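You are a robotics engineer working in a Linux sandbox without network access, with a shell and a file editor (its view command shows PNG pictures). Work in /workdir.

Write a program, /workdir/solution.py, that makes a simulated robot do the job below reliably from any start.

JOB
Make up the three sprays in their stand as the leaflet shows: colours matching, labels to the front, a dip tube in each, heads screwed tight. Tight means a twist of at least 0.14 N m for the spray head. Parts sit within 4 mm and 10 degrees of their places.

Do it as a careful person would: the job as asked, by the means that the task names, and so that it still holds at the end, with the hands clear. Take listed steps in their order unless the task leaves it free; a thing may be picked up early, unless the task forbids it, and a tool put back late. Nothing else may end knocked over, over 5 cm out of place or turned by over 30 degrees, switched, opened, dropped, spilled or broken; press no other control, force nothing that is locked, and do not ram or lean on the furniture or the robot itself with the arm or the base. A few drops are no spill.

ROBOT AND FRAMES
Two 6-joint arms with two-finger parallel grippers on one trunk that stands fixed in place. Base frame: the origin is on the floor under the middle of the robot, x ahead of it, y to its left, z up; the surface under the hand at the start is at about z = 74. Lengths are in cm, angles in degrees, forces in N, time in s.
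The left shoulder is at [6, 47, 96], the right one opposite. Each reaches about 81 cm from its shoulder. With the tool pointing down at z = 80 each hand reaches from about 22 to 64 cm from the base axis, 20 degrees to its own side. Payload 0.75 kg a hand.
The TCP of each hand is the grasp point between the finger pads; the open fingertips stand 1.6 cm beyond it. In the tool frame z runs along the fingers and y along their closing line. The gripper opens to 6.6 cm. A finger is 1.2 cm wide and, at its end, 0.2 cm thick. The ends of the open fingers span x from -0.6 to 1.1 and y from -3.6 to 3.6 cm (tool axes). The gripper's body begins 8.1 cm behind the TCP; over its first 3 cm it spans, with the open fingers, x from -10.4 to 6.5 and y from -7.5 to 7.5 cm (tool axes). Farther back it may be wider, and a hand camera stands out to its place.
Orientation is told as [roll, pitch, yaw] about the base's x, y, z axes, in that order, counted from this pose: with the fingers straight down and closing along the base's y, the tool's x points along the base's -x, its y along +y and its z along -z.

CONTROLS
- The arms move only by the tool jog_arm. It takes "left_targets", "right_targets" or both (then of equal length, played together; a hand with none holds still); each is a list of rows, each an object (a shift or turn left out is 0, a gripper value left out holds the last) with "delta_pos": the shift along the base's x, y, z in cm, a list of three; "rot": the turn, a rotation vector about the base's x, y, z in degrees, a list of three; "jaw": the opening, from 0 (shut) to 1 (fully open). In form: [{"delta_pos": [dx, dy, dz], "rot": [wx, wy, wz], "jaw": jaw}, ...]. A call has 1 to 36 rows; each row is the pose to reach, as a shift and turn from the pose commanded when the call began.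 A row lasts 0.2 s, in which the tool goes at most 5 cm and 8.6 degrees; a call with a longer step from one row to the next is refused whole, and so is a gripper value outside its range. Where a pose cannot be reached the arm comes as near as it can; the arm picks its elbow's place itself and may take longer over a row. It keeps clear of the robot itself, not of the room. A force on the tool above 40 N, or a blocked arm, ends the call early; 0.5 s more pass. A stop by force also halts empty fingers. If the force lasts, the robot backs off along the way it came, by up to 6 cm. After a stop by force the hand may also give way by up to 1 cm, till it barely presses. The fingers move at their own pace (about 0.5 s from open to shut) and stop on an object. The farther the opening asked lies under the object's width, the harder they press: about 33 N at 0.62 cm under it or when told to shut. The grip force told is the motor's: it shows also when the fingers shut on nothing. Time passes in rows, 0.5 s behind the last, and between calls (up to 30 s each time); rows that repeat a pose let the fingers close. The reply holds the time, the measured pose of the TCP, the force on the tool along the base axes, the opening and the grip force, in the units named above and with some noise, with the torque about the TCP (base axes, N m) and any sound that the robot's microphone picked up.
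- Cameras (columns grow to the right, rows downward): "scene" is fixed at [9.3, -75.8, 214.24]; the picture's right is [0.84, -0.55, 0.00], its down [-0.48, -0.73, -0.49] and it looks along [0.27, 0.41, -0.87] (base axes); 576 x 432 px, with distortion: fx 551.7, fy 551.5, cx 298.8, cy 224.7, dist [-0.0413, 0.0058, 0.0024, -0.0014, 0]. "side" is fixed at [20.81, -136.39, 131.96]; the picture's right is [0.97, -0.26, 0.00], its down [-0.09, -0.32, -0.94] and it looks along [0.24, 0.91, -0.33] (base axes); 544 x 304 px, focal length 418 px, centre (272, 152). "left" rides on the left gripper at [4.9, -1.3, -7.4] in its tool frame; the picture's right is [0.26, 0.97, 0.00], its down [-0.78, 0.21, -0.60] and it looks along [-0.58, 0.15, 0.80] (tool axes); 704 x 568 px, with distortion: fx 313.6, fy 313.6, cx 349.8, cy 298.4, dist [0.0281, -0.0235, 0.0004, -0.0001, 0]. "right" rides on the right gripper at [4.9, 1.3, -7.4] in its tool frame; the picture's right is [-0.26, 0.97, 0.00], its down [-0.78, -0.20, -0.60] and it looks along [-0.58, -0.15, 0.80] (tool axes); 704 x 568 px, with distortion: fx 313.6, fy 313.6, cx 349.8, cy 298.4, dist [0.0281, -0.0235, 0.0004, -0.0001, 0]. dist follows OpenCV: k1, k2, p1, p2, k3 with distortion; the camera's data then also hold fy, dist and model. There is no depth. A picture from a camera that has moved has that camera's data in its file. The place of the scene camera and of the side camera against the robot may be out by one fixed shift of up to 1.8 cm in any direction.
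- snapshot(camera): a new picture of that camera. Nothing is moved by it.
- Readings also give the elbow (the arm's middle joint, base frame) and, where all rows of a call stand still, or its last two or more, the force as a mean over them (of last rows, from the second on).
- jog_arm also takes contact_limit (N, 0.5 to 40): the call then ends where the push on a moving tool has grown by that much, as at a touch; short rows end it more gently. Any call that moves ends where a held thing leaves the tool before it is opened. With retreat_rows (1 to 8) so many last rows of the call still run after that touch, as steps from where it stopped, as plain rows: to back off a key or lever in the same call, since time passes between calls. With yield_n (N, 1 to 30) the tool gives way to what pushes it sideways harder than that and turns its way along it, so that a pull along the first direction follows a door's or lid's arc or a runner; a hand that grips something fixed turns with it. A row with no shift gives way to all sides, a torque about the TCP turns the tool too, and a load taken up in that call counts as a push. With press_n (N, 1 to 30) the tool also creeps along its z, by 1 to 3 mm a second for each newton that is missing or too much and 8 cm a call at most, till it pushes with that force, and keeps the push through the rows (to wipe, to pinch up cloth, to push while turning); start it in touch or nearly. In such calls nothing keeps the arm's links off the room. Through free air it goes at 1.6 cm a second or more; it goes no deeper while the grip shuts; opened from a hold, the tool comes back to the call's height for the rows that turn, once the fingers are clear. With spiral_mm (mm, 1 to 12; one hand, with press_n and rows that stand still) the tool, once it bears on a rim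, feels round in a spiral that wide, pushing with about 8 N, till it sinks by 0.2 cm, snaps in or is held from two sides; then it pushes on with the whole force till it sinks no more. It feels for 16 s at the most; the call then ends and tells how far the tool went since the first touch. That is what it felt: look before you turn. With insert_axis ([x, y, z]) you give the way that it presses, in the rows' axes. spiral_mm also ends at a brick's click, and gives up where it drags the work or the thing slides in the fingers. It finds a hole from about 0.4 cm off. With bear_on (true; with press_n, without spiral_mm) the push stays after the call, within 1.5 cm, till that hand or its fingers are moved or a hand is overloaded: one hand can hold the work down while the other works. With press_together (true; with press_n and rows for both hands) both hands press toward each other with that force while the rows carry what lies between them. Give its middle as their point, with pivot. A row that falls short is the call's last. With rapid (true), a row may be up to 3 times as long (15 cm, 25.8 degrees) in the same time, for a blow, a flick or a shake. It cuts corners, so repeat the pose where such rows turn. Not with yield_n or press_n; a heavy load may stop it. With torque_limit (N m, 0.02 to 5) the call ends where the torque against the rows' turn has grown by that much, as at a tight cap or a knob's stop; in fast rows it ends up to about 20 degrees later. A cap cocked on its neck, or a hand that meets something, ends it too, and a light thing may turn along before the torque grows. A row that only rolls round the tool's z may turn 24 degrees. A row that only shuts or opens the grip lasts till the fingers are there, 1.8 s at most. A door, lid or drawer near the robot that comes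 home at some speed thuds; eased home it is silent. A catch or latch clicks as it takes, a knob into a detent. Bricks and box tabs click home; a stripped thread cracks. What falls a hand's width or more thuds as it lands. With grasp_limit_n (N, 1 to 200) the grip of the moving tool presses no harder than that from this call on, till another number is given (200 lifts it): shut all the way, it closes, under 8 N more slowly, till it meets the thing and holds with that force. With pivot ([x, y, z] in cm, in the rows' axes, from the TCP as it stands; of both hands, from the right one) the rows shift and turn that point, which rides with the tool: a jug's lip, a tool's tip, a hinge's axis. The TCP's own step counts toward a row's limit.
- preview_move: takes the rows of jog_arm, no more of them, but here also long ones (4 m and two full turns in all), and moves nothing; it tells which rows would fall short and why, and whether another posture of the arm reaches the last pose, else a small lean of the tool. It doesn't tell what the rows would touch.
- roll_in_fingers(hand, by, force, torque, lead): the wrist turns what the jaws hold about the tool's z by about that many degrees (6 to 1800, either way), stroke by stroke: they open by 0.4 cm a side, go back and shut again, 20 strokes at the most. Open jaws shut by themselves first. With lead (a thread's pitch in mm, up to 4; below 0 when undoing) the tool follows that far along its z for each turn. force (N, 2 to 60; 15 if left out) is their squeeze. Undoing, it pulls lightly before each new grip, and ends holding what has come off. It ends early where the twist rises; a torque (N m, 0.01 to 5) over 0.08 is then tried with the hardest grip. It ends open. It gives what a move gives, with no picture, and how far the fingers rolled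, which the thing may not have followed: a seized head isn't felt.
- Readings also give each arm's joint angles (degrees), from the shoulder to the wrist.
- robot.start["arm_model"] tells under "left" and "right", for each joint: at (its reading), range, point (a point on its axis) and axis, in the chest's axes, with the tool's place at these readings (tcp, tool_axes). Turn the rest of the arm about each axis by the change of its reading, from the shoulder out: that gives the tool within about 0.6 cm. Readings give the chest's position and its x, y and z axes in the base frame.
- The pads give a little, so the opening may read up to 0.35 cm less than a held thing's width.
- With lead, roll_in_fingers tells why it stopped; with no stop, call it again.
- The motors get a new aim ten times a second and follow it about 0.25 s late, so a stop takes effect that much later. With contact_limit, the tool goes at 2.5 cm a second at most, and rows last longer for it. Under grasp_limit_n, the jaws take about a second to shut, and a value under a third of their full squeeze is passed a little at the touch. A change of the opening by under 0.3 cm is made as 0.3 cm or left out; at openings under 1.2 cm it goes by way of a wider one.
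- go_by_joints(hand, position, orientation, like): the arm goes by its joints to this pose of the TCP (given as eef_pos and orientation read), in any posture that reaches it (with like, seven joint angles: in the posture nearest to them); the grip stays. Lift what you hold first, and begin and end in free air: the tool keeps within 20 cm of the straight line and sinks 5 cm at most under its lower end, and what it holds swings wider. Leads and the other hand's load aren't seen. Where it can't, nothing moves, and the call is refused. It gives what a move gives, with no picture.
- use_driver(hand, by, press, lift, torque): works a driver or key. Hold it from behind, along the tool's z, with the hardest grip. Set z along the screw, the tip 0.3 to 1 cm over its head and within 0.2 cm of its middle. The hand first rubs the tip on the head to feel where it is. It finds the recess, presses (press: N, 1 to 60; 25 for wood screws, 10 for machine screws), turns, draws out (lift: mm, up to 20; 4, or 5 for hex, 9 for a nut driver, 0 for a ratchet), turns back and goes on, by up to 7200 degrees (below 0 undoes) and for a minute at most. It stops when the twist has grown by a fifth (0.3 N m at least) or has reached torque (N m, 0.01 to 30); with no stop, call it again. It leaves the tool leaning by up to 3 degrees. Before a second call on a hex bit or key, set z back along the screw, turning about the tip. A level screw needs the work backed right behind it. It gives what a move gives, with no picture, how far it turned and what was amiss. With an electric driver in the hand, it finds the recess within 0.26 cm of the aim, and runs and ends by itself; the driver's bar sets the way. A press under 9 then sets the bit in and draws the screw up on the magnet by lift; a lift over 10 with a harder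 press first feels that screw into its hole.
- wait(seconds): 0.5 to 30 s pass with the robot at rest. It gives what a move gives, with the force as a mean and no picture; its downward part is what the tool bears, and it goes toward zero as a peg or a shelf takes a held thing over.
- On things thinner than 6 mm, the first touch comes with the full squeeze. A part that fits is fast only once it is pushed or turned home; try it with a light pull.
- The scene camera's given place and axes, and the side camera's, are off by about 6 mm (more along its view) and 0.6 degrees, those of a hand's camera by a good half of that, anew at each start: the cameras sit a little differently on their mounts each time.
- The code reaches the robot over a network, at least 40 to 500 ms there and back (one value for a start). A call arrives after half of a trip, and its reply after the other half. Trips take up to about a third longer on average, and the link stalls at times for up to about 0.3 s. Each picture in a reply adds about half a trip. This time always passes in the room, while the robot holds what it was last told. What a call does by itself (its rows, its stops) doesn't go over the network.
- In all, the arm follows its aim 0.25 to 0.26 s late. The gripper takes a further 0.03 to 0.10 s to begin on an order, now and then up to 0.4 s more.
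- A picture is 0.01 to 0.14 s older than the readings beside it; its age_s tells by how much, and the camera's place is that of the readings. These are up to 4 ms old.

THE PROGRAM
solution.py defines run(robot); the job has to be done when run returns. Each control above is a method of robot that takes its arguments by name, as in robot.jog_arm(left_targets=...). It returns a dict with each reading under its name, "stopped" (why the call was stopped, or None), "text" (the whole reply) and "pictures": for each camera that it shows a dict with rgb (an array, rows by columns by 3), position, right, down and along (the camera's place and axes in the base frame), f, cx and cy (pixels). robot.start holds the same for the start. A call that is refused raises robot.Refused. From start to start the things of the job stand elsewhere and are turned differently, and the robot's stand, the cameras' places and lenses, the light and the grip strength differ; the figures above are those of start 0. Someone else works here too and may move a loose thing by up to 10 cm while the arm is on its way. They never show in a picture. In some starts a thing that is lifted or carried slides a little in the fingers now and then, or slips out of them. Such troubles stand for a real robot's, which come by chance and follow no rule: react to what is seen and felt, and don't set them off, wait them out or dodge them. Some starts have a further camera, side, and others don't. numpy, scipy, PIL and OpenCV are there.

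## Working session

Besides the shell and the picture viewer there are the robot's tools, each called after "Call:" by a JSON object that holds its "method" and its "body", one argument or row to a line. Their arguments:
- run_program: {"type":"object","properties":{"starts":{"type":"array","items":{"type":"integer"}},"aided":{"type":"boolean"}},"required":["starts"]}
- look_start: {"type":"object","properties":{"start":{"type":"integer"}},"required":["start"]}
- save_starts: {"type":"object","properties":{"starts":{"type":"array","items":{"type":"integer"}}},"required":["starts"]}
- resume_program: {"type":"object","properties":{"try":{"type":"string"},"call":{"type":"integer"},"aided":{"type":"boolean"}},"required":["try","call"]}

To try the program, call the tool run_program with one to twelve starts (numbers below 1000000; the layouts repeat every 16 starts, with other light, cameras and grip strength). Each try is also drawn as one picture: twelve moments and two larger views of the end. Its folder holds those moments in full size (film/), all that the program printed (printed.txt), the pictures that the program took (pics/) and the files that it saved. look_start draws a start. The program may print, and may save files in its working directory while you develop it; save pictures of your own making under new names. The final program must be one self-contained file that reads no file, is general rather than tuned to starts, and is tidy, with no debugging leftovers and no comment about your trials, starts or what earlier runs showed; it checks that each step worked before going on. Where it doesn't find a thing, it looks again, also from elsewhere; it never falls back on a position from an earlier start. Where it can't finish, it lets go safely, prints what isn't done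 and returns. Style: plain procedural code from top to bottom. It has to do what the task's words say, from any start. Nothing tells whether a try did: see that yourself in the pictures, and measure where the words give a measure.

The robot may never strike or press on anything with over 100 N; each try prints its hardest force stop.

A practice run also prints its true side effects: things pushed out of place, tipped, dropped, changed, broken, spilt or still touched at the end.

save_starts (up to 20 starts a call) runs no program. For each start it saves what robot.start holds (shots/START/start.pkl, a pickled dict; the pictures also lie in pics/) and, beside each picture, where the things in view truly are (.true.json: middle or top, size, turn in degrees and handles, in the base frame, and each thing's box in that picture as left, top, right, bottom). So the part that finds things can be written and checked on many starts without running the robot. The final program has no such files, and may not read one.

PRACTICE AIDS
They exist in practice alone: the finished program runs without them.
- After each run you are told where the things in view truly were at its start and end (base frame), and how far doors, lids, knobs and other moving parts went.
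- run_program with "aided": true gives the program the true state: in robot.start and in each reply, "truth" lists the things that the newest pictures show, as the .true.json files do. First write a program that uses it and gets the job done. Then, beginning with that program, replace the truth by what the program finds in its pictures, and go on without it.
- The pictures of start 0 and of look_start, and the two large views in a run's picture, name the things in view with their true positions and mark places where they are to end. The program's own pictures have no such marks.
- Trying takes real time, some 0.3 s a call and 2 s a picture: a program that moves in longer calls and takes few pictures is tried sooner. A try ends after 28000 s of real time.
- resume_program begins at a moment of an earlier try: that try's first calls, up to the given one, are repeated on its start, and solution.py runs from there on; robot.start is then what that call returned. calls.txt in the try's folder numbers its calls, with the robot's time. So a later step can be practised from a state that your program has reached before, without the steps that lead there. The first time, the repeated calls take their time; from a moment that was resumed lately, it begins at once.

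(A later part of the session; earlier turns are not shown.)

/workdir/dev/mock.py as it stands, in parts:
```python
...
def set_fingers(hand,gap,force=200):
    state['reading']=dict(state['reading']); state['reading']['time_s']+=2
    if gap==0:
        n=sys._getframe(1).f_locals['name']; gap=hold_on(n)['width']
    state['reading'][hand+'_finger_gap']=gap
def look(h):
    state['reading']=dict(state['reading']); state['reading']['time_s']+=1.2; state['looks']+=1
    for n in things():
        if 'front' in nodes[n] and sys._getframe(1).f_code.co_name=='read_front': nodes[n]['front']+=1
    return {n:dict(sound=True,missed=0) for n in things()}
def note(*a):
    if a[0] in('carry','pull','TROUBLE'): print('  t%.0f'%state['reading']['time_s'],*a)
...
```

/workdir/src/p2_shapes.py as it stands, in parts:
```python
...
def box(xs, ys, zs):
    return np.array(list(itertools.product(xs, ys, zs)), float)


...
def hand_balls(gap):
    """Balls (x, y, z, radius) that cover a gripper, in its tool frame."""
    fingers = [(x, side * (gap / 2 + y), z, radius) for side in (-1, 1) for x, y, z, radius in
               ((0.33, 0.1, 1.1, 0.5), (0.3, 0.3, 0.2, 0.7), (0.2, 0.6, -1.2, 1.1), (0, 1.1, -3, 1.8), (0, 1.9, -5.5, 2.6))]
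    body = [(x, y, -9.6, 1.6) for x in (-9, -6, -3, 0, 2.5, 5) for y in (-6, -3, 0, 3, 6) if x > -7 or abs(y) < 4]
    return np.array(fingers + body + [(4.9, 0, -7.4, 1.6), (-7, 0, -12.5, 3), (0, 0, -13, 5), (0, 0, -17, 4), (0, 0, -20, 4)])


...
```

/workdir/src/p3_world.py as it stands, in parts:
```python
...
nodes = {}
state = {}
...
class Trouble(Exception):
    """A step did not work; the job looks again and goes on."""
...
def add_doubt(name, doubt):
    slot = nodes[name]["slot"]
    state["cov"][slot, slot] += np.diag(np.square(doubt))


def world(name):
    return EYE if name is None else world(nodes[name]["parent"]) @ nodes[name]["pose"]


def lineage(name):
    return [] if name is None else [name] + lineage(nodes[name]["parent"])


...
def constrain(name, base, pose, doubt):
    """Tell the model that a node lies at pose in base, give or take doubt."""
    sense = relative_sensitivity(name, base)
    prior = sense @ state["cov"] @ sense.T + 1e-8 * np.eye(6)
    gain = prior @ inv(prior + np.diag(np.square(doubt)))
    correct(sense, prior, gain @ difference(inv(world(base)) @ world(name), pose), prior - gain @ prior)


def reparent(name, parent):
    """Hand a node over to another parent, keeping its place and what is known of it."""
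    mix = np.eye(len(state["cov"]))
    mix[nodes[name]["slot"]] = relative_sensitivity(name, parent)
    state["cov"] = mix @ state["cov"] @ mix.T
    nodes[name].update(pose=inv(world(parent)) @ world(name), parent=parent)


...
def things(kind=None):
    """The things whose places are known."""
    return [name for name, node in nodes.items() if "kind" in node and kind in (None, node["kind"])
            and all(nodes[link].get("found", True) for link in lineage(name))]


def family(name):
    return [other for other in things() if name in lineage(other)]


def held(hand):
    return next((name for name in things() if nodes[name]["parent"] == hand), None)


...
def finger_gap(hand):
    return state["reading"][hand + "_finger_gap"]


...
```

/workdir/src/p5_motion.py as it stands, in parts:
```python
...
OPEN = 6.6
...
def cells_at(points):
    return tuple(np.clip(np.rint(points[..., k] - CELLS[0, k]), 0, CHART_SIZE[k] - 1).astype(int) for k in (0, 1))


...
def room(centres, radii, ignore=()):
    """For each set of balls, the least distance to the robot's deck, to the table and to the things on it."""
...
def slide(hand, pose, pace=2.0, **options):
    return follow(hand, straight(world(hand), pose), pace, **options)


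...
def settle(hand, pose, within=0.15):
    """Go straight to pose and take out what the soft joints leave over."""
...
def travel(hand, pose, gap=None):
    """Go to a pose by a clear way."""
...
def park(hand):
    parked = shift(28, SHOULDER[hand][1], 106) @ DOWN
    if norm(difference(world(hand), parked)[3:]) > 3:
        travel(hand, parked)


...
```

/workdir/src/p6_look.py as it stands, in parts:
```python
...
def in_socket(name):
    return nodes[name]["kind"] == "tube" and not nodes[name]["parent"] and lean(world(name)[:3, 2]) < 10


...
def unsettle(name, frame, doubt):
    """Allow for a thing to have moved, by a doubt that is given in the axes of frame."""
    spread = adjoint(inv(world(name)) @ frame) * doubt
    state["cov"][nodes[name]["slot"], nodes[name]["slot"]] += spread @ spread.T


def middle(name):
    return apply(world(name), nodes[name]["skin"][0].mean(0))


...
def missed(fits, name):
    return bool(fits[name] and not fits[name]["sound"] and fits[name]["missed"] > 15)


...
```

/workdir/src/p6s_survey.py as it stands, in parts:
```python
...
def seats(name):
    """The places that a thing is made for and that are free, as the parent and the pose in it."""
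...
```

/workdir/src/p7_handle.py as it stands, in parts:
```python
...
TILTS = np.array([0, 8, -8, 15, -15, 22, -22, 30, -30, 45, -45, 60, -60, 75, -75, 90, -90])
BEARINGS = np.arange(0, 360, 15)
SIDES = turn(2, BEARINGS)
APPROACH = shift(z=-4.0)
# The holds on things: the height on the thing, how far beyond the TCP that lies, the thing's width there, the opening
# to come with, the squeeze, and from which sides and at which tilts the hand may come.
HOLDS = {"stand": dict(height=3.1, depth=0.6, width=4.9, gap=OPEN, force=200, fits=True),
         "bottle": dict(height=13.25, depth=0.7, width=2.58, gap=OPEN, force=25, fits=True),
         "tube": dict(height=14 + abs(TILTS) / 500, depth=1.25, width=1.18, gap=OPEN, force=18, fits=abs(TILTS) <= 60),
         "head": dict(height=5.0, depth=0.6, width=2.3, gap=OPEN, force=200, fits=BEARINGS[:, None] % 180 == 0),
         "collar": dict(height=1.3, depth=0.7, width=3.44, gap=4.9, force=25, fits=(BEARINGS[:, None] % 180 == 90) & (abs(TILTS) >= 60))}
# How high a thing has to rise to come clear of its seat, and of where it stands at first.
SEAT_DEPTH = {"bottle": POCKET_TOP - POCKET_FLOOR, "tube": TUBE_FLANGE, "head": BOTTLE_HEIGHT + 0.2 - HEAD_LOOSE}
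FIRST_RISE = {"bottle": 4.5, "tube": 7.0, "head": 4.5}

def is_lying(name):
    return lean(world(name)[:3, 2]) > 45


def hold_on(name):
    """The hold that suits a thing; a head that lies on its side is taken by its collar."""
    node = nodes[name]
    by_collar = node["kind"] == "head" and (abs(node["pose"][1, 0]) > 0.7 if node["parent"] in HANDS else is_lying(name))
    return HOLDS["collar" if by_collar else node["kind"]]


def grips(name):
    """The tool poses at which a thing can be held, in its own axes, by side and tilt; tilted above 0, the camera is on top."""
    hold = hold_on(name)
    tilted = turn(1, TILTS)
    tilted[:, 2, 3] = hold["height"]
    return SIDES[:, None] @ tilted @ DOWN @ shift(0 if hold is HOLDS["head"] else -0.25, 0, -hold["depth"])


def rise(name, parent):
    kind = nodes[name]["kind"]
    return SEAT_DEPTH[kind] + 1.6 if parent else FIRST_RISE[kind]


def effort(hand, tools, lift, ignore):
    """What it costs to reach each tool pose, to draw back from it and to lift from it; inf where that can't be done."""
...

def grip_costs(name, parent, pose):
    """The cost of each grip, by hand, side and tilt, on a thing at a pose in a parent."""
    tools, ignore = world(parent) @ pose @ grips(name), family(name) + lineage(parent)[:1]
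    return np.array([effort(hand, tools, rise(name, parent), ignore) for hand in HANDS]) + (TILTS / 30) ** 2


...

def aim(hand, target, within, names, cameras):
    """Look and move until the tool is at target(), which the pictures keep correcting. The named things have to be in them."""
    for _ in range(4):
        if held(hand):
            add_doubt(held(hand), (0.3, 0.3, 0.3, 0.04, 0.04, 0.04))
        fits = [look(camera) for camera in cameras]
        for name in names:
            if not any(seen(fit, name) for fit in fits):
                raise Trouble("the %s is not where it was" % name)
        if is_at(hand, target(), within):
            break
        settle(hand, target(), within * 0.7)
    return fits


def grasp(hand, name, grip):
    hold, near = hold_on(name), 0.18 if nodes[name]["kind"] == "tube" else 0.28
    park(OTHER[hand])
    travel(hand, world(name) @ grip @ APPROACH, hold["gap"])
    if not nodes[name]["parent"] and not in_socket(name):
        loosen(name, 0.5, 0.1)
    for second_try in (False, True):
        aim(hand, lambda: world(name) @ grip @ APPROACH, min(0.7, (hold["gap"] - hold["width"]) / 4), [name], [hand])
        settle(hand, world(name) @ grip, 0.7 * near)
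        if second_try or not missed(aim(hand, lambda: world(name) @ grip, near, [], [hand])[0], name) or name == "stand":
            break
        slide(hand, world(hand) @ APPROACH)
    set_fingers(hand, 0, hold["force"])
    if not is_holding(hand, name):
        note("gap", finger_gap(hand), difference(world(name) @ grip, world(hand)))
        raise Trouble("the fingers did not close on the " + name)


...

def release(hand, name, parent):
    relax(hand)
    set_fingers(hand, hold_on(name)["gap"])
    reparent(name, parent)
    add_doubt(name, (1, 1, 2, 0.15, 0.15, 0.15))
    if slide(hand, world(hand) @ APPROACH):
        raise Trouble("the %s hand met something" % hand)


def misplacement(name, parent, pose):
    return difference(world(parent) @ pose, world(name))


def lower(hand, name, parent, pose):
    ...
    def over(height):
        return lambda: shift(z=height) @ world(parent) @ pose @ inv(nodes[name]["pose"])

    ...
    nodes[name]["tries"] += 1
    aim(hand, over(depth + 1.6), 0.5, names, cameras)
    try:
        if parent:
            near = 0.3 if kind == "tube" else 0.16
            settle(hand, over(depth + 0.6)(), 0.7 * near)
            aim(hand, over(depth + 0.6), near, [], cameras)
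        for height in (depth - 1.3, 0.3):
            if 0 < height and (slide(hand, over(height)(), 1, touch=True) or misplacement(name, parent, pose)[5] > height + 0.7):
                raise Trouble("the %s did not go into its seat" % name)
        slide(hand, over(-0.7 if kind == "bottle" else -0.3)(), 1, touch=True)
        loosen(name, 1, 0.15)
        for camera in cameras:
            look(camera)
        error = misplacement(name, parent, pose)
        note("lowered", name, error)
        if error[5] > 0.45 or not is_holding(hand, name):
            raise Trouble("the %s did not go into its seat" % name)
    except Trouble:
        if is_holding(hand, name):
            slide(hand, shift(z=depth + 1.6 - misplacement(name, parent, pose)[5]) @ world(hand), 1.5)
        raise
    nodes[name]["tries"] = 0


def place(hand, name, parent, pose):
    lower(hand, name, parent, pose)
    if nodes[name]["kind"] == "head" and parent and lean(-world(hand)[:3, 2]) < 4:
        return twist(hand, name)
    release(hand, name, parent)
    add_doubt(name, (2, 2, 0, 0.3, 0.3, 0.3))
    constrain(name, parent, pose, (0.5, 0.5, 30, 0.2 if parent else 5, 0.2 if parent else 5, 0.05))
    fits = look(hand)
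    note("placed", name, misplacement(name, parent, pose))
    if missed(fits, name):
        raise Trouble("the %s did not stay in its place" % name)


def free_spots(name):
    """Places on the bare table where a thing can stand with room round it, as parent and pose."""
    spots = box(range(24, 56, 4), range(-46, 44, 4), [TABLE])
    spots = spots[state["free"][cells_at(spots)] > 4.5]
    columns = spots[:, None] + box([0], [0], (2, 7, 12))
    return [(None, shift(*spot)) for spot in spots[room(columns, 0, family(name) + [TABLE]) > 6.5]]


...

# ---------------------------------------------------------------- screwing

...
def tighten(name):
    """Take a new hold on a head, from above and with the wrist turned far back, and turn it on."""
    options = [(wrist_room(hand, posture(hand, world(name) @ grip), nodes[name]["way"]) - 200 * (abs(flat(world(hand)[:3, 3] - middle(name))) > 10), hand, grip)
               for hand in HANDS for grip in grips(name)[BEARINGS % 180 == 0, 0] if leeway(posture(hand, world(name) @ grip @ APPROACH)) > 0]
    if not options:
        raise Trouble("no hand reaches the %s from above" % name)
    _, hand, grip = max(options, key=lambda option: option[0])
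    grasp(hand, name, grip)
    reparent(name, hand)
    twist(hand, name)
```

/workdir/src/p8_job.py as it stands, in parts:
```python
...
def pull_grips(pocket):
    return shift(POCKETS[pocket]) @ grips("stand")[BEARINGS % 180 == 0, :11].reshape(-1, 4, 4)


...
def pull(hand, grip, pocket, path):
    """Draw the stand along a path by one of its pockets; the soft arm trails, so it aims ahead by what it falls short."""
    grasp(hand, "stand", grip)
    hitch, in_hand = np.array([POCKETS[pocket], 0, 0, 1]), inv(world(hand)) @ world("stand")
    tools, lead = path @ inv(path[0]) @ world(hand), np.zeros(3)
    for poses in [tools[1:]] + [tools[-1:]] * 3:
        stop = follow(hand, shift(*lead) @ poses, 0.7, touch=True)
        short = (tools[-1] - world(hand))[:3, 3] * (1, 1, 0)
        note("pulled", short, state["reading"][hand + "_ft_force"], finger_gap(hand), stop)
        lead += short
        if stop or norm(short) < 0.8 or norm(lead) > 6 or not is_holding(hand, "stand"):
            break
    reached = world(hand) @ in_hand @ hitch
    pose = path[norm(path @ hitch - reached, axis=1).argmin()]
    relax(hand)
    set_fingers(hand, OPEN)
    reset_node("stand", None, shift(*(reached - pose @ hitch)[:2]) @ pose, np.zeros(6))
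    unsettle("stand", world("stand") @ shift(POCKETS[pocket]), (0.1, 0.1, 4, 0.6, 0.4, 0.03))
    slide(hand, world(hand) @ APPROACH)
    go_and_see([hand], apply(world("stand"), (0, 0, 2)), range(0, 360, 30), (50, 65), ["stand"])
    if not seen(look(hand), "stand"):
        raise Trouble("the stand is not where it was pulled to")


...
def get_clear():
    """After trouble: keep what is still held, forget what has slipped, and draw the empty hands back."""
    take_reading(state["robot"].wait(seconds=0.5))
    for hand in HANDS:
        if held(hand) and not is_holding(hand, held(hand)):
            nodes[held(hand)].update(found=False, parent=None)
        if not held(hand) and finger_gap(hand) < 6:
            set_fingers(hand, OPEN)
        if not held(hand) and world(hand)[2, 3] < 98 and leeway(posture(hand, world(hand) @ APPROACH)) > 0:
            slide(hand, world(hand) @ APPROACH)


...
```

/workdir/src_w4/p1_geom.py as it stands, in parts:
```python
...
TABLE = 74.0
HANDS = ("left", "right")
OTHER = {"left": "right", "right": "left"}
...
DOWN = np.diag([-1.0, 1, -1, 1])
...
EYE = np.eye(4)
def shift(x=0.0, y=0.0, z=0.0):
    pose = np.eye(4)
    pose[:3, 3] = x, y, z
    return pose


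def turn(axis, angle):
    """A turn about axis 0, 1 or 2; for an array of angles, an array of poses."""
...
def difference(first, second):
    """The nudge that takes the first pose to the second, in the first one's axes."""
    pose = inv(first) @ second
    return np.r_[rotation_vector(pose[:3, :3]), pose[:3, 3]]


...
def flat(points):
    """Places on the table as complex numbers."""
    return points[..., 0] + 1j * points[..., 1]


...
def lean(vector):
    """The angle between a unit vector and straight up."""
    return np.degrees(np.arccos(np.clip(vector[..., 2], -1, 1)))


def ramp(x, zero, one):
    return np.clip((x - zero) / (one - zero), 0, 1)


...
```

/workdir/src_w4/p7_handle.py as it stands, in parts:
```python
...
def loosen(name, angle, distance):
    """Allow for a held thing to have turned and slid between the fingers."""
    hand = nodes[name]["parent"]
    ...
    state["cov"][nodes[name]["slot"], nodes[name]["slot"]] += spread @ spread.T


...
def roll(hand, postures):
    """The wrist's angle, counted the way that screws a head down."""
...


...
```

View /workdir/m.png

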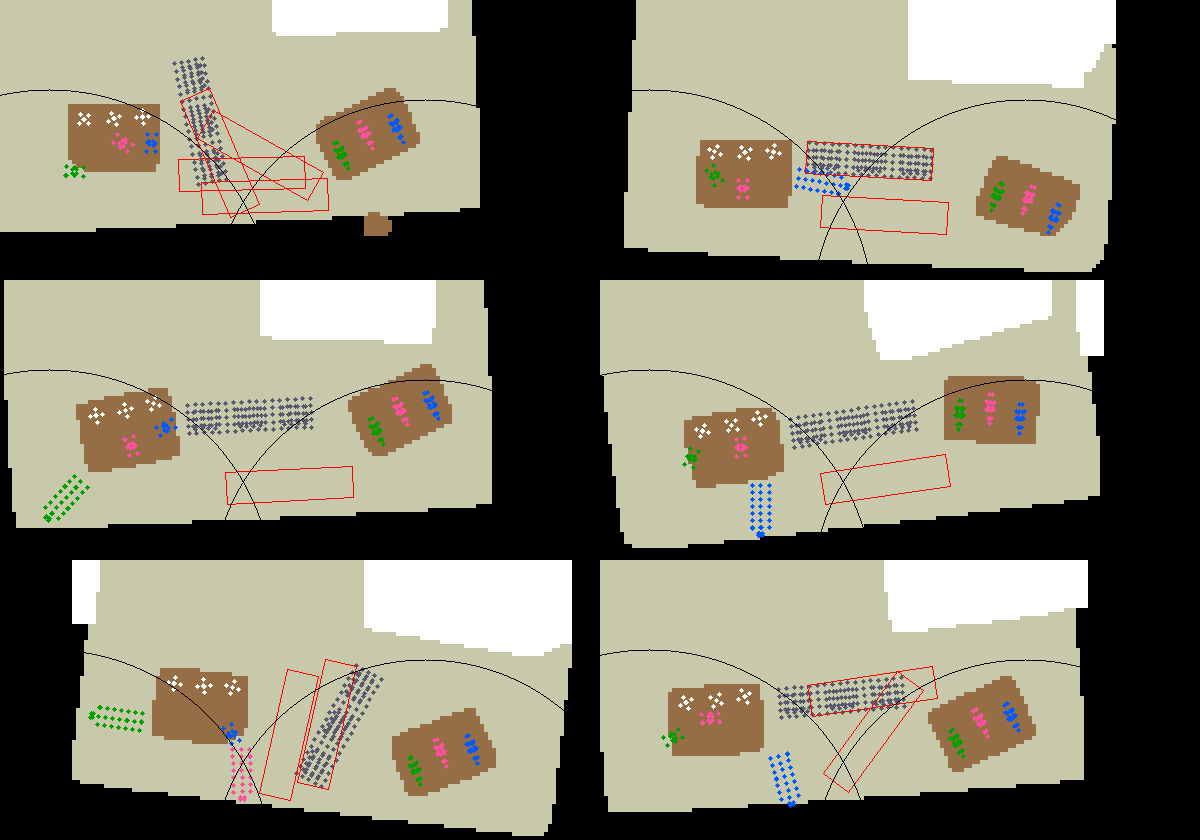

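```bash
cd /workdir; (python3 dev/mock.py 9 3 5 10 > /tmp/a.txt 2>&1 &  python3 dev/mock.py 1 2 7 8 11 13 14 15 > /tmp/b.txt 2>&1; wait); cut -c1-150 /tmp/a.txt | grep -v 'head right.*tilt 0'; grep 'layout\|done\|TROUBLE\|pull\|cost [1-9][0-9]' /tmp/b.txt | cut -c1-150
```

```text
== layout 9 stand [ 42.94 -25.16] 151 over 16.0
  t32 pull right 0 4 [ 42.94 -25.16] to [ 43.36 -22.33] yaw 167 cost 34.5 left 6.0 tilt 8
  t49 carry blue bottle left to None [32. 14.] cost 1.3 tilt 8
  t78 pull right 1 6 [ 43.36 -22.33] to [ 40.77 -12.67] yaw 167 cost 29.3 left 6.0 tilt 0
  t99 carry blue bottle left to None [32. 10.] cost 7.4 tilt 0
  t127 carry blue bottle right to stand [-11.2   0. ] cost 2.2 tilt 15
  t159 carry green bottle left to None [32. 10.] cost 11.3 tilt 30
  t189 carry green bottle right to stand [0. 0.] cost 2.3 tilt 22
  t223 carry pink bottle left to stand [11.2  0. ] cost inf tilt 0
  TROUBLE no hand can bring the pink bottle to its place
Traceback (most recent call last):
  File "/workdir/dev/mock.py", line 31, in <module>
    if not next_step(): break
           ~~~~~~~~~^^
  File "/workdir/src/p8_job.py", line 229, in next_step
    carry(*min(legs.items(), key=lambda item: item[1][0]))
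    ~~~~~^^^^^^^^^^^^^^^^^^^^^^^^^^^^^^^^^^^^^^^^^^^^^^^^^
  File "/workdir/src/p7_handle.py", line 244, in carry
    raise Trouble("no hand can bring the %s to its place" % name)
Trouble: no hand can bring the pink bottle to its place

  done t223 looks 43 cpu 98 over 5.9
== layout 3 stand [50.47 -2.94] -87 over 17.0
  t35 pull right 1 11 [50.47 -2.94] to [ 33.15 -12.94] yaw -87 cost 10.3 left 0.0 tilt 30
  t60 carry pink bottle left to None [44. -2.] cost 7.0 tilt 15
  t90 carry pink bottle right to stand [11.2  0. ] cost 0.3 tilt 8
  t124 carry green bottle left to None [44. -6.] cost 26.7 tilt 90
  t155 carry green bottle right to stand [0. 0.] cost 0.0 tilt 0
  t189 carry blue bottle left to stand [-11.2   0. ] cost 0.0 tilt 0
  t220 carry dip tube 1 left to blue bottle [0. 0.] cost 7.3 tilt 15
  t249 carry dip tube 1 right to pink bottle [0. 0.] cost 0.3 tilt 8
  t285 carry dip tube 3 left to blue bottle [0. 0.] cost 7.1 tilt 15
  t317 carry dip tube 3 right to green bottle [0. 0.] cost 0.3 tilt 8
  t352 carry dip tube 2 left to blue bottle [0. 0.] cost 1.1 tilt 15
  done t711 looks 142 cpu 28 over 0.0
== layout 5 stand [48.45 -3.87] -82 over 14.4
  t38 pull right 1 9 [48.45 -3.87] to [ 34.59 -11.87] yaw -82 cost 8.6 left 0.0 tilt 30
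  t61 carry pink bottle left to None [44. -2.] cost 6.9 tilt 15
  t89 carry pink bottle right to stand [11.2  0. ] cost 0.3 tilt 8
  t122 carry green bottle left to None [44. -2.] cost 7.0 tilt 15
  t150 carry green bottle right to stand [0. 0.] cost 0.3 tilt 8
  t183 carry blue bottle left to stand [-11.2   0. ] cost inf tilt 0
  TROUBLE no hand can bring the blue bottle to its place
Traceback (most recent call last):
  File "/workdir/dev/mock.py", line 31, in <module>
    if not next_step(): break
           ~~~~~~~~~^^
  File "/workdir/src/p8_job.py", line 229, in next_step
    carry(*min(legs.items(), key=lambda item: item[1][0]))
    ~~~~~^^^^^^^^^^^^^^^^^^^^^^^^^^^^^^^^^^^^^^^^^^^^^^^^^
  File "/workdir/src/p7_handle.py", line 244, in carry
    raise Trouble("no hand can bring the %s to its place" % name)
Trouble: no hand can bring the blue bottle to its place

  done t183 looks 33 cpu 9 over 0.0
== layout 10 stand [50.06 -0.87] -85 over 18.2
  t47 pull right 2 5 [50.06 -0.87] to [51.54 -8.66] yaw -82 cost 19.6 left 1.1 tilt 22
  t64 pull left 0 10 [51.54 -8.66] to [41.57 -8.87] yaw -36 cost 11.6 left 1.1 tilt 22
  t92 carry pink bottle left to None [40.  6.] cost 8.0 tilt 0
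  t117 carry pink bottle right to stand [11.2  0. ] cost 2.3 tilt 22
  t149 carry green bottle left to None [40.  6.] cost 8.0 tilt 0
  t177 carry green bottle right to stand [0. 0.] cost 2.3 tilt 22
  t209 carry blue bottle left to stand [-11.2   0. ] cost inf tilt 0
  TROUBLE no hand can bring the blue bottle to its place
Traceback (most recent call last):
  File "/workdir/dev/mock.py", line 31, in <module>
    if not next_step(): break
           ~~~~~~~~~^^
  File "/workdir/src/p8_job.py", line 229, in next_step
    carry(*min(legs.items(), key=lambda item: item[1][0]))
    ~~~~~^^^^^^^^^^^^^^^^^^^^^^^^^^^^^^^^^^^^^^^^^^^^^^^^^
  File "/workdir/src/p7_handle.py", line 244, in carry
    raise Trouble("no hand can bring the %s to its place" % name)
Trouble: no hand can bring the blue bottle to its place

  done t209 looks 36 cpu 17 over 1.1
== layout 1 stand [51.2  -7.48] -96 over 15.2
  t34 pull right 1 9 [51.2  -7.48] to [35.2  -7.48] yaw -96 cost 13.5 left 0.0 tilt 22
  t56 pull right 1 4 [35.2  -7.48] to [ 30.96 -11.72] yaw -96 cost 4.5 left 0.0 tilt 0
  done t703 looks 141 cpu 17 over 0.0
== layout 2 stand [ 41.96 -18.3 ] -87 over 8.7
  t35 pull right 0 7 [ 41.96 -18.3 ] to [ 36.25 -19.4 ] yaw -55 cost 10.2 left 0.0 tilt 8
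  t53 pull right 1 4 [ 36.25 -19.4 ] to [ 33.25 -14.2 ] yaw -55 cost 4.7 left 0.0 tilt 0
  done t665 looks 134 cpu 23 over 0.0
== layout 7 stand [ 40.51 -12.54] -89 over 3.6
  t37 pull right 1 5 [ 40.51 -12.54] to [ 32.51 -12.54] yaw -89 cost 5.0 left 0.0 tilt 0
  done t682 looks 137 cpu 20 over 0.0
== layout 8 stand [50.95 -4.75] -83 over 15.4
  t40 pull left 0 9 [50.95 -4.75] to [42.48 -5.21] yaw -42 cost 13.4 left 0.0 tilt 15
  t66 pull right 1 3 [42.48 -5.21] to [40.48 -8.68] yaw -42 cost 4.9 left 0.0 tilt 0
  done t703 looks 139 cpu 17 over 0.0
== layout 11 stand [46.56 -5.82] 38 over 15.4
  t35 pull right 0 10 [46.56 -5.82] to [ 35.87 -19.68] yaw 50 cost 11.1 left 0.0 tilt 0
  t57 pull right 2 8 [ 35.87 -19.68] to [ 32.07 -12.3 ] yaw 85 cost 4.8 left 0.0 tilt 8
  done t687 looks 137 cpu 19 over 0.0
== layout 13 stand [42.34 -6.53] -95 over 10.2
  t35 pull right 1 8 [42.34 -6.53] to [ 28.82 -10.16] yaw -95 cost 7.2 left 0.1 tilt 8
  done t686 looks 138 cpu 21 over 0.1
== layout 14 stand [46.16 -2.01] 14 over 16.4
  t35 pull right 0 7 [46.16 -2.01] to [36.07  0.49] yaw -4 cost 14.7 left 0.0 tilt 8
  t52 pull right 2 8 [36.07  0.49] to [38.49 -7.3 ] yaw -39 cost 7.3 left 0.0 tilt 30
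  done t670 looks 135 cpu 22 over 0.0
== layout 15 stand [41.88 -7.75] -97 over 9.1
  t45 pull right 1 7 [41.88 -7.75] to [ 30.29 -10.86] yaw -97 cost 7.1 left 0.3 tilt 8
  done t700 looks 138 cpu 19 over 0.3
```

```bash
cd /workdir; python3 - <<'E'
def sub(f,a,b,n=1):
    s=open(f).read(); assert s.count(a)>=1,(f,a); open(f,'w').write(s.replace(a,b) if n==0 else s.replace(a,b,n))
def cut(f,a,b,new):
    s=open(f).read(); i=s.index(a); j=s.index(b,i); open(f,'w').write(s[:i]+new+s[j:])
f='/workdir/src/p7_handle.py'
cut(f,'# The holds on things','# How high a thing','''# The holds on things: the height on the thing, how far beyond the TCP that lies, the thing's width there, the opening
# to come with, how near the hand has to get, the squeeze, and from which sides and at which tilts the hand may come.
ALONG, ACROSS = BEARINGS[:, None] % 180 == 0, BEARINGS[:, None] % 180 == 90
HOLDS = {"stand": dict(height=3.1, depth=0.6, width=4.9, gap=OPEN, near=0.28, force=200, fits=ALONG & (abs(TILTS) <= 45)),
         "bottle": dict(height=13.25, depth=0.7, width=2.58, gap=OPEN, near=0.28, force=25, fits=True),
         "body": dict(height=7.0, depth=0.3, width=5.88, gap=OPEN, near=0.2, force=15, fits=ACROSS & (abs(TILTS) >= 75)),
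         "tube": dict(height=14 + abs(TILTS) / 500, depth=1.25, width=1.18, gap=OPEN, near=0.18, force=18, fits=abs(TILTS) <= 60),
         "head": dict(height=5.0, depth=0.6, width=2.3, gap=OPEN, near=0.28, force=200, fits=ALONG),
         "collar": dict(height=1.3, depth=0.7, width=3.44, gap=4.9, near=0.2, force=25, fits=ACROSS & (abs(TILTS) >= 60))}
''')
cut(f,'def hold_on(','def rise(','''def hold_on(name):
    """The hold that a thing is in, or else the one that suits it; a head that lies on its side is taken by its collar."""
    node = nodes[name]
    if node["parent"] in HANDS:
        return node["hold"]
    return "collar" if node["kind"] == "head" and is_lying(name) else node["kind"]


def grips(hold):
    """The tool poses of a hold in the thing's axes, by side and tilt; tilted above 0, the camera is on top."""
    tilted = turn(1, TILTS)
    tilted[:, 2, 3] = HOLDS[hold]["height"]
    return SIDES[:, None] @ tilted @ DOWN @ shift(0 if hold == "head" else -0.25, 0, -HOLDS[hold]["depth"])


''')
cut(f,'def grip_costs(','def aim(','''def grip_costs(name, hold, parent, pose):
    """The cost of each grip of a hold, by hand, side and tilt, on a thing at a pose in a parent."""
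    tools, ignore = world(parent) @ pose @ grips(hold), family(name) + lineage(parent)[:1]
    return np.array([effort(hand, tools, rise(name, parent), ignore) for hand in HANDS]) + (TILTS / 30) ** 2


def is_holding(hand, name):
    return -0.55 < finger_gap(hand) - HOLDS[nodes[name]["hold"]]["width"] < 0.45


''')
cut(f,'def grasp(','def release(','''def grasp(hand, name, hold, grip):
    nodes[name]["hold"] = hold
    width, gap, near, force = (HOLDS[hold][key] for key in ("width", "gap", "near", "force"))
    park(OTHER[hand])
    travel(hand, world(name) @ grip @ APPROACH, gap)
    if not nodes[name]["parent"] and not in_socket(name):
        loosen(name, 0.5, 0.1)
    for second_try in (False, True):
        aim(hand, lambda: world(name) @ grip @ APPROACH, np.clip((gap - width) / 4, near, 0.7), [name], [hand])
        settle(hand, world(name) @ grip, 0.7 * near)
        if second_try or not missed(aim(hand, lambda: world(name) @ grip, near, [], [hand])[0], name) or name == "stand":
            break
        slide(hand, world(hand) @ APPROACH)
    set_fingers(hand, 0, force)
    if not is_holding(hand, name):
        note("gap", finger_gap(hand), difference(world(name) @ grip, world(hand)))
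        raise Trouble("the fingers did not close on the " + name)


def pick(hand, name, hold, grip):
    grasp(hand, name, hold, grip)
    lift = rise(name, nodes[name]["parent"])
    reparent(name, hand)
    nodes[name].update(turned=0.0, way=1, tight=False)
    loosen(name, 3, 0.2)
    if slide(hand, shift(z=lift) @ world(hand), 1.5) or not is_holding(hand, name):
        raise Trouble("the %s did not come up with the hand" % name)
    look(hand)


''')
sub(f,'hold_on(name)["gap"])\n    reparent','HOLDS[hold_on(name)]["gap"])\n    reparent')
sub(f,'''    return difference(world(parent) @ pose, world(name))
''','''    return difference(world(parent) @ pose, world(name))
''')
sub(f,'''    park(OTHER[hand])
    travel(hand, over(depth + 1.6)())''','''    def height_left():
        return (world(hand) - over(0)())[2, 3]

    park(OTHER[hand])
    travel(hand, over(depth + 1.6)())''')
sub(f,'misplacement(name, parent, pose)[5] > height + 0.7','height_left() > height + 0.7')
sub(f,'''        error = misplacement(name, parent, pose)
        note("lowered", name, error)
        if error[5] > 0.45 or''','''        note("lowered", name, misplacement(name, parent, pose))
        if height_left() > 0.45 or''')
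sub(f,'slide(hand, shift(z=depth + 1.6 - misplacement(name, parent, pose)[5]) @ world(hand), 1.5)','slide(hand, shift(z=depth + 1.6 - height_left()) @ world(hand), 1.5)')
sub(f,'''    add_doubt(name, (2, 2, 0, 0.3, 0.3, 0.3))
    constrain(name, parent, pose, (0.5, 0.5, 30, 0.2 if parent else 5, 0.2 if parent else 5, 0.05))
''','''    unsettle(name, shift(*middle(name)), (2, 2, 0, 0.3, 0.3, 0.3))
    doubt = np.array([(0.5, 0.5, 30), (0.2, 0.2, 0.05) if parent else (5, 5, 0.05)])
    constrain(name, parent, pose, (doubt @ abs(pose[:3, :3])).ravel())
''')
cut(f,'def free_spots(','# ---------------------------------------------------------------- screwing','''def has_room(name, points, margin):
    """For each set of points, whether they are over the bare table and away from all other things."""
    return (state["free"][cells_at(points)].min(-1) > margin - 2) & (room(points, 0, family(name) + [TABLE]) > margin)


def free_spots(name):
    """Places where a thing can stand on the table with room round it, as parent and pose."""
    spots = box(range(24, 56, 4), range(-46, 44, 4), [TABLE])
    return [(None, shift(*spot)) for spot in spots[has_room(name, spots[:, None] + box([0], [0], (2, 7, 12)), 6.5)]]


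def first_costs(name, hold):
    """The cost of each grip of a hold on a thing where it is now; of a held thing, only the grip that it is in."""
    node = nodes[name]
    if node["parent"] not in HANDS:
        costs = grip_costs(name, hold, node["parent"], node["pose"]) + np.where(HOLDS[hold]["fits"], 0, np.inf)
        return costs + state["chance"].uniform(0, min(state["surveys"] - 1, 3), costs.shape)
    likeness_of_grips = np.trace((node["pose"] @ grips(hold))[..., :3, :3], axis1=-2, axis2=-1)
    costs = np.full((2, *likeness_of_grips.shape), np.inf)
    costs[HANDS.index(node["parent"])].flat[likeness_of_grips.argmax()] = 0 if hold == node["hold"] else np.inf
    return costs


def last_costs(name, hold, parent, pose):
    """The cost of each grip for setting a thing into its seat, where the hand's camera should see past it."""
    costs = grip_costs(name, hold, parent, pose) + (TILTS / 20) ** 2 + np.where((TILTS < -15) | (TILTS > 22), 4, 0)
    return costs + (hold == "head") * 3 * (TILTS != 0)


def by_turn(first, second):
    """The sums of grip costs at two places, for each turn by SIDES that the thing is given at the second."""
    return np.array([first + np.roll(second, -k, 1) for k in range(len(SIDES))])


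def best_leg(name, hold, options, keep_off=()):
    """The cheapest of options (costs by turn, parent, pose) as a leg: cost, hand, hold, grip, parent and pose."""
    costs, parent, pose = min(options, key=lambda option: option[0].min(), default=(np.full((1, 1, 1, 1), np.inf), None, EYE))
    turned, hand, side, tilt = np.unravel_index(costs.argmin(), costs.shape)
    legs = [(costs.min(), HANDS[hand], hold, grips(hold)[side, tilt], parent, pose @ SIDES[turned])]
    if nodes[name]["kind"] == "bottle" and abs(world(name)[2, 1]) > 0.8:
        legs.append(plan_lay(name, keep_off))
    return min(legs, key=lambda leg: leg[0])


def plan_lay(name, keep_off):
    """The best leg that takes a lying bottle by its body and lays it where its neck is easier to grip."""
    first = first_costs(name, "body")
    hand, side, tilt = np.unravel_index(first.argmin(), first.shape)
    places, grip = box(range(30, 56, 4), range(-40, 41, 4), range(0, 360, 30)), grips("body")[side, tilt]
    poses = turn(2, places[:, 2]) @ shift(z=TABLE + 1.89) @ turn(0, 90 * np.sign(world(name)[2, 1])) @ shift(z=-7)
    poses[:, :2, 3] += places[:, :2]
    spines = poses[:, None, :3, 3] + poses[:, None, :3, 2] * np.linspace(0, 15, 6)[:, None]
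    poses = poses[has_room(name, spines, 5.5) & (abs(flat(spines)[..., None] - keep_off) > 5).all((1, 2))]
    necks = poses[:, None] @ grips("bottle")[ACROSS & np.isin(TILTS, (45, 60))]
    onward = np.min([effort(other, necks, FIRST_RISE["bottle"], [name]) for other in HANDS], (0, 2), initial=np.inf)
    costs = effort(HANDS[hand], poses @ grip, 4, [name]) + onward + abs(flat(poses[:, :3, 3] - world(name)[:3, 3])) / 15
    if not len(costs):
        return np.inf, HANDS[hand], "body", grip, None, EYE
    return first.min() + costs.min() + 10, HANDS[hand], "body", grip, None, poses[costs.argmin()]


def plan_carry(name, parent, pose):
    """The best next leg of a thing's way to its seat: straight there, or to a stop where it can be gripped anew."""
    hold = "bottle" if nodes[name]["kind"] == "bottle" else hold_on(name)
    first, last = first_costs(name, hold), last_costs(name, hold, parent, pose)
    options = [(by_turn(first, last)[:None if hold == "tube" else 1], parent, pose)]
    if options[0][0].min() > 7 and np.isfinite(first.min()):
        last = last.min(1, keepdims=True) if hold == "tube" else last + np.where(HOLDS[hold]["fits"], 0, np.inf)
        stops = [seat for seat in seats(name) if seat[0] != parent] if hold == "tube" else free_spots(name)
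        for stop, at_stop in [(parent, pose)] if hold == "collar" else stops:
            spot, between = (world(stop) @ at_stop)[:3, 3], (last_costs if stop else grip_costs)(name, hold, stop, at_stop)
            onward = np.minimum(by_turn(last, between).min((1, 2, 3)), 7 if is_lying(name) else np.inf)
            way = abs(flat(spot - world(name)[:3, 3])) + abs(flat(spot - (world(parent) @ pose)[:3, 3]))
            options.append((by_turn(first, between) + onward[:, None, None, None] + 4 + way / 30, stop, at_stop))
    return best_leg(name, hold, options)


def plan_aside(name, keep_off):
    """The best leg that puts a thing on the table, well away from some places."""
    hold = "bottle" if nodes[name]["kind"] == "bottle" else hold_on(name)
    first, options = first_costs(name, hold), []
    for _, spot in free_spots(name) if np.isfinite(first.min()) else []:
        apart, way = abs(keep_off - flat(spot[:3, 3])).min(), abs(flat(spot[:3, 3] - middle(name)))
        if apart > 6:
            options.append((by_turn(first, grip_costs(name, hold, None, spot)) + 3 * ramp(apart, 10, 6) + way / 15 + 4, None, spot))
    return best_leg(name, hold, options, keep_off)


def carry(name, leg):
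    cost, hand, hold, grip, parent, pose = leg
    note("carry", name, hand, hold, "to", parent, pose[:2, 3], "cost %.1f tilt %.0f" % (cost, lean(-grip[:3, 2]) * np.sign(grip[2, 0] + 1e-9)))
    if not np.isfinite(cost):
        raise Trouble("no hand can bring the %s to its place" % name)
    if held(hand) != name:
        pick(hand, name, hold, grip)
    place(hand, name, parent, pose)


''')
sub(f,'grips(name)[BEARINGS % 180 == 0, 0]','grips("head")[ALONG & (TILTS == 0)]')
sub(f,'    grasp(hand, name, grip)\n    reparent(name, hand)\n    twist','    grasp(hand, name, "head", grip)\n    reparent(name, hand)\n    twist')
f='/workdir/src/p8_job.py'
sub(f,'grips("stand")[BEARINGS % 180 == 0, :11].reshape(-1, 4, 4)','grips("stand")[HOLDS["stand"]["fits"]]')
sub(f,'grasp(hand, "stand", grip)','grasp(hand, "stand", "stand", grip)')
sub(f,'finger_gap(hand) < 6:','finger_gap(hand) < 6.4:')
sub('/workdir/src/p2_shapes.py','(x, y, -9.6, 1.6)','(x, y, -9.6, 2.3)')
sub('/workdir/src/p2_shapes.py','(4.9, 0, -7.4, 1.6)','(4.9, 0, -7.4, 2.3)')
sub('/workdir/dev/mock.py',"gap=hold_on(n)['width']","gap=HOLDS[nodes[n]['hold']]['width']")
E
(python3 dev/mock.py 9 3 > /tmp/a.txt 2>&1 &  python3 dev/mock.py 5 10 6 > /tmp/b.txt 2>&1; wait); cat /tmp/a.txt /tmp/b.txt | cut -c1-150 | grep -v 'head right.*tilt 0\|tube.*cost [0-7]\.'
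```

```text
== layout 9 stand [ 42.94 -25.16] 151 over 16.0
  t32 pull right 0 4 [ 42.94 -25.16] to [ 43.36 -22.33] yaw 167 cost 34.5 left 6.0 tilt 8
  t49 carry blue bottle left bottle to None [32. 14.] cost 5.3 tilt 8
  t78 pull right 1 6 [ 43.36 -22.33] to [ 40.77 -12.67] yaw 167 cost 29.3 left 6.0 tilt 0
  t99 carry pink bottle right body to None [ 27.94 -20.5 ] cost 19.7 tilt 75
  t124 pull right 2 5 [ 40.77 -12.67] to [41.18 -8.75] yaw 146 cost 8.9 left 1.2 tilt 0
  t143 carry blue bottle left bottle to None [32. 10.] cost 7.4 tilt 0
  t170 carry blue bottle right bottle to stand [-11.2   0. ] cost 2.2 tilt 15
  t202 carry green bottle left bottle to None [32. 10.] cost 12.4 tilt 45
  t231 carry green bottle right bottle to stand [0. 0.] cost 2.3 tilt 22
  t263 carry pink bottle right bottle to None [ 28. -18.] cost 9.4 tilt 45
  t289 carry pink bottle right bottle to stand [11.2  0. ] cost 0.0 tilt 0
  t316 carry dip tube 2 left tube to pink bottle [0. 0.] cost 8.5 tilt -15
  t452 carry dip tube 1 left tube to pink bottle [0. 0.] cost 8.2 tilt -30
  done t774 looks 161 cpu 57 over 1.2
== layout 3 stand [50.47 -2.94] -87 over 17.0
  t35 pull right 1 11 [50.47 -2.94] to [ 33.15 -12.94] yaw -87 cost 10.3 left 0.0 tilt 30
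  t60 carry pink bottle left bottle to None [44. -2.] cost 7.0 tilt 15
  t90 carry pink bottle right bottle to stand [11.2  0. ] cost 0.3 tilt 8
  t124 carry green bottle left body to None [30. 35.] cost 24.0 tilt 90
  t152 carry green bottle left bottle to None [44. -6.] cost 10.6 tilt 45
  t176 carry green bottle right bottle to stand [0. 0.] cost 0.0 tilt 0
  t210 carry blue bottle left bottle to stand [-11.2   0. ] cost 0.0 tilt 0
  done t730 looks 149 cpu 21 over 0.0
== layout 5 stand [48.45 -3.87] -82 over 14.4
  t38 pull right 1 9 [48.45 -3.87] to [ 34.59 -11.87] yaw -82 cost 8.6 left 0.0 tilt 30
  t61 carry pink bottle left bottle to None [44. -2.] cost 6.9 tilt 15
  t89 carry pink bottle right bottle to stand [11.2  0. ] cost 0.3 tilt 8
  t122 carry green bottle left bottle to None [44. -2.] cost 7.0 tilt 15
  t150 carry green bottle right bottle to stand [0. 0.] cost 0.3 tilt 8
  t183 carry blue bottle left body to None [57.5  33.94] cost 25.0 tilt 90
  t213 carry blue bottle left bottle to None [44.  6.] cost 10.2 tilt 45
  t240 carry blue bottle left bottle to stand [-11.2   0. ] cost 0.0 tilt 0
  done t760 looks 156 cpu 21 over 0.0
== layout 10 stand [50.06 -0.87] -85 over 18.2
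  t47 carry blue bottle left body to None [30. 35.] cost 22.6 tilt 90
  t75 pull left 0 9 [50.06 -0.86] to [41.76 -1.51] yaw -43 cost 14.4 left 0.1 tilt 15
  t97 pull right 1 5 [41.76 -1.51] to [41.76 -9.51] yaw -43 cost 7.7 left 0.1 tilt 8
  t122 carry pink bottle left bottle to None [36. 10.] cost 8.3 tilt 0
  t149 carry pink bottle right bottle to stand [11.2  0. ] cost 2.5 tilt 22
  t181 carry green bottle left bottle to None [36. 10.] cost 8.2 tilt 0
  t208 carry green bottle right bottle to stand [0. 0.] cost 2.5 tilt 22
  t241 carry blue bottle left bottle to None [32. 14.] cost 10.1 tilt 45
  t269 carry blue bottle left bottle to stand [-11.2   0. ] cost 0.1 tilt 0
  done t775 looks 155 cpu 17 over 0.1
== layout 6 stand [44.28 -7.94] -93 over 10.1
  t38 carry blue bottle right bottle to None [ 52. -34.] cost 21.0 tilt 75
  t64 pull right 1 8 [44.26 -7.97] to [ 30.74 -11.59] yaw -93 cost 6.6 left 0.0 tilt 8
  t86 carry pink bottle left bottle to None [44. -2.] cost 7.0 tilt 15
  t115 carry pink bottle right bottle to stand [11.2  0. ] cost 0.3 tilt 8
  t149 carry green bottle left bottle to stand [0. 0.] cost 2.6 tilt 22
  t181 carry blue bottle right bottle to stand [-11.2   0. ] cost 0.0 tilt 0
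  done t716 looks 142 cpu 20 over 0.0
```

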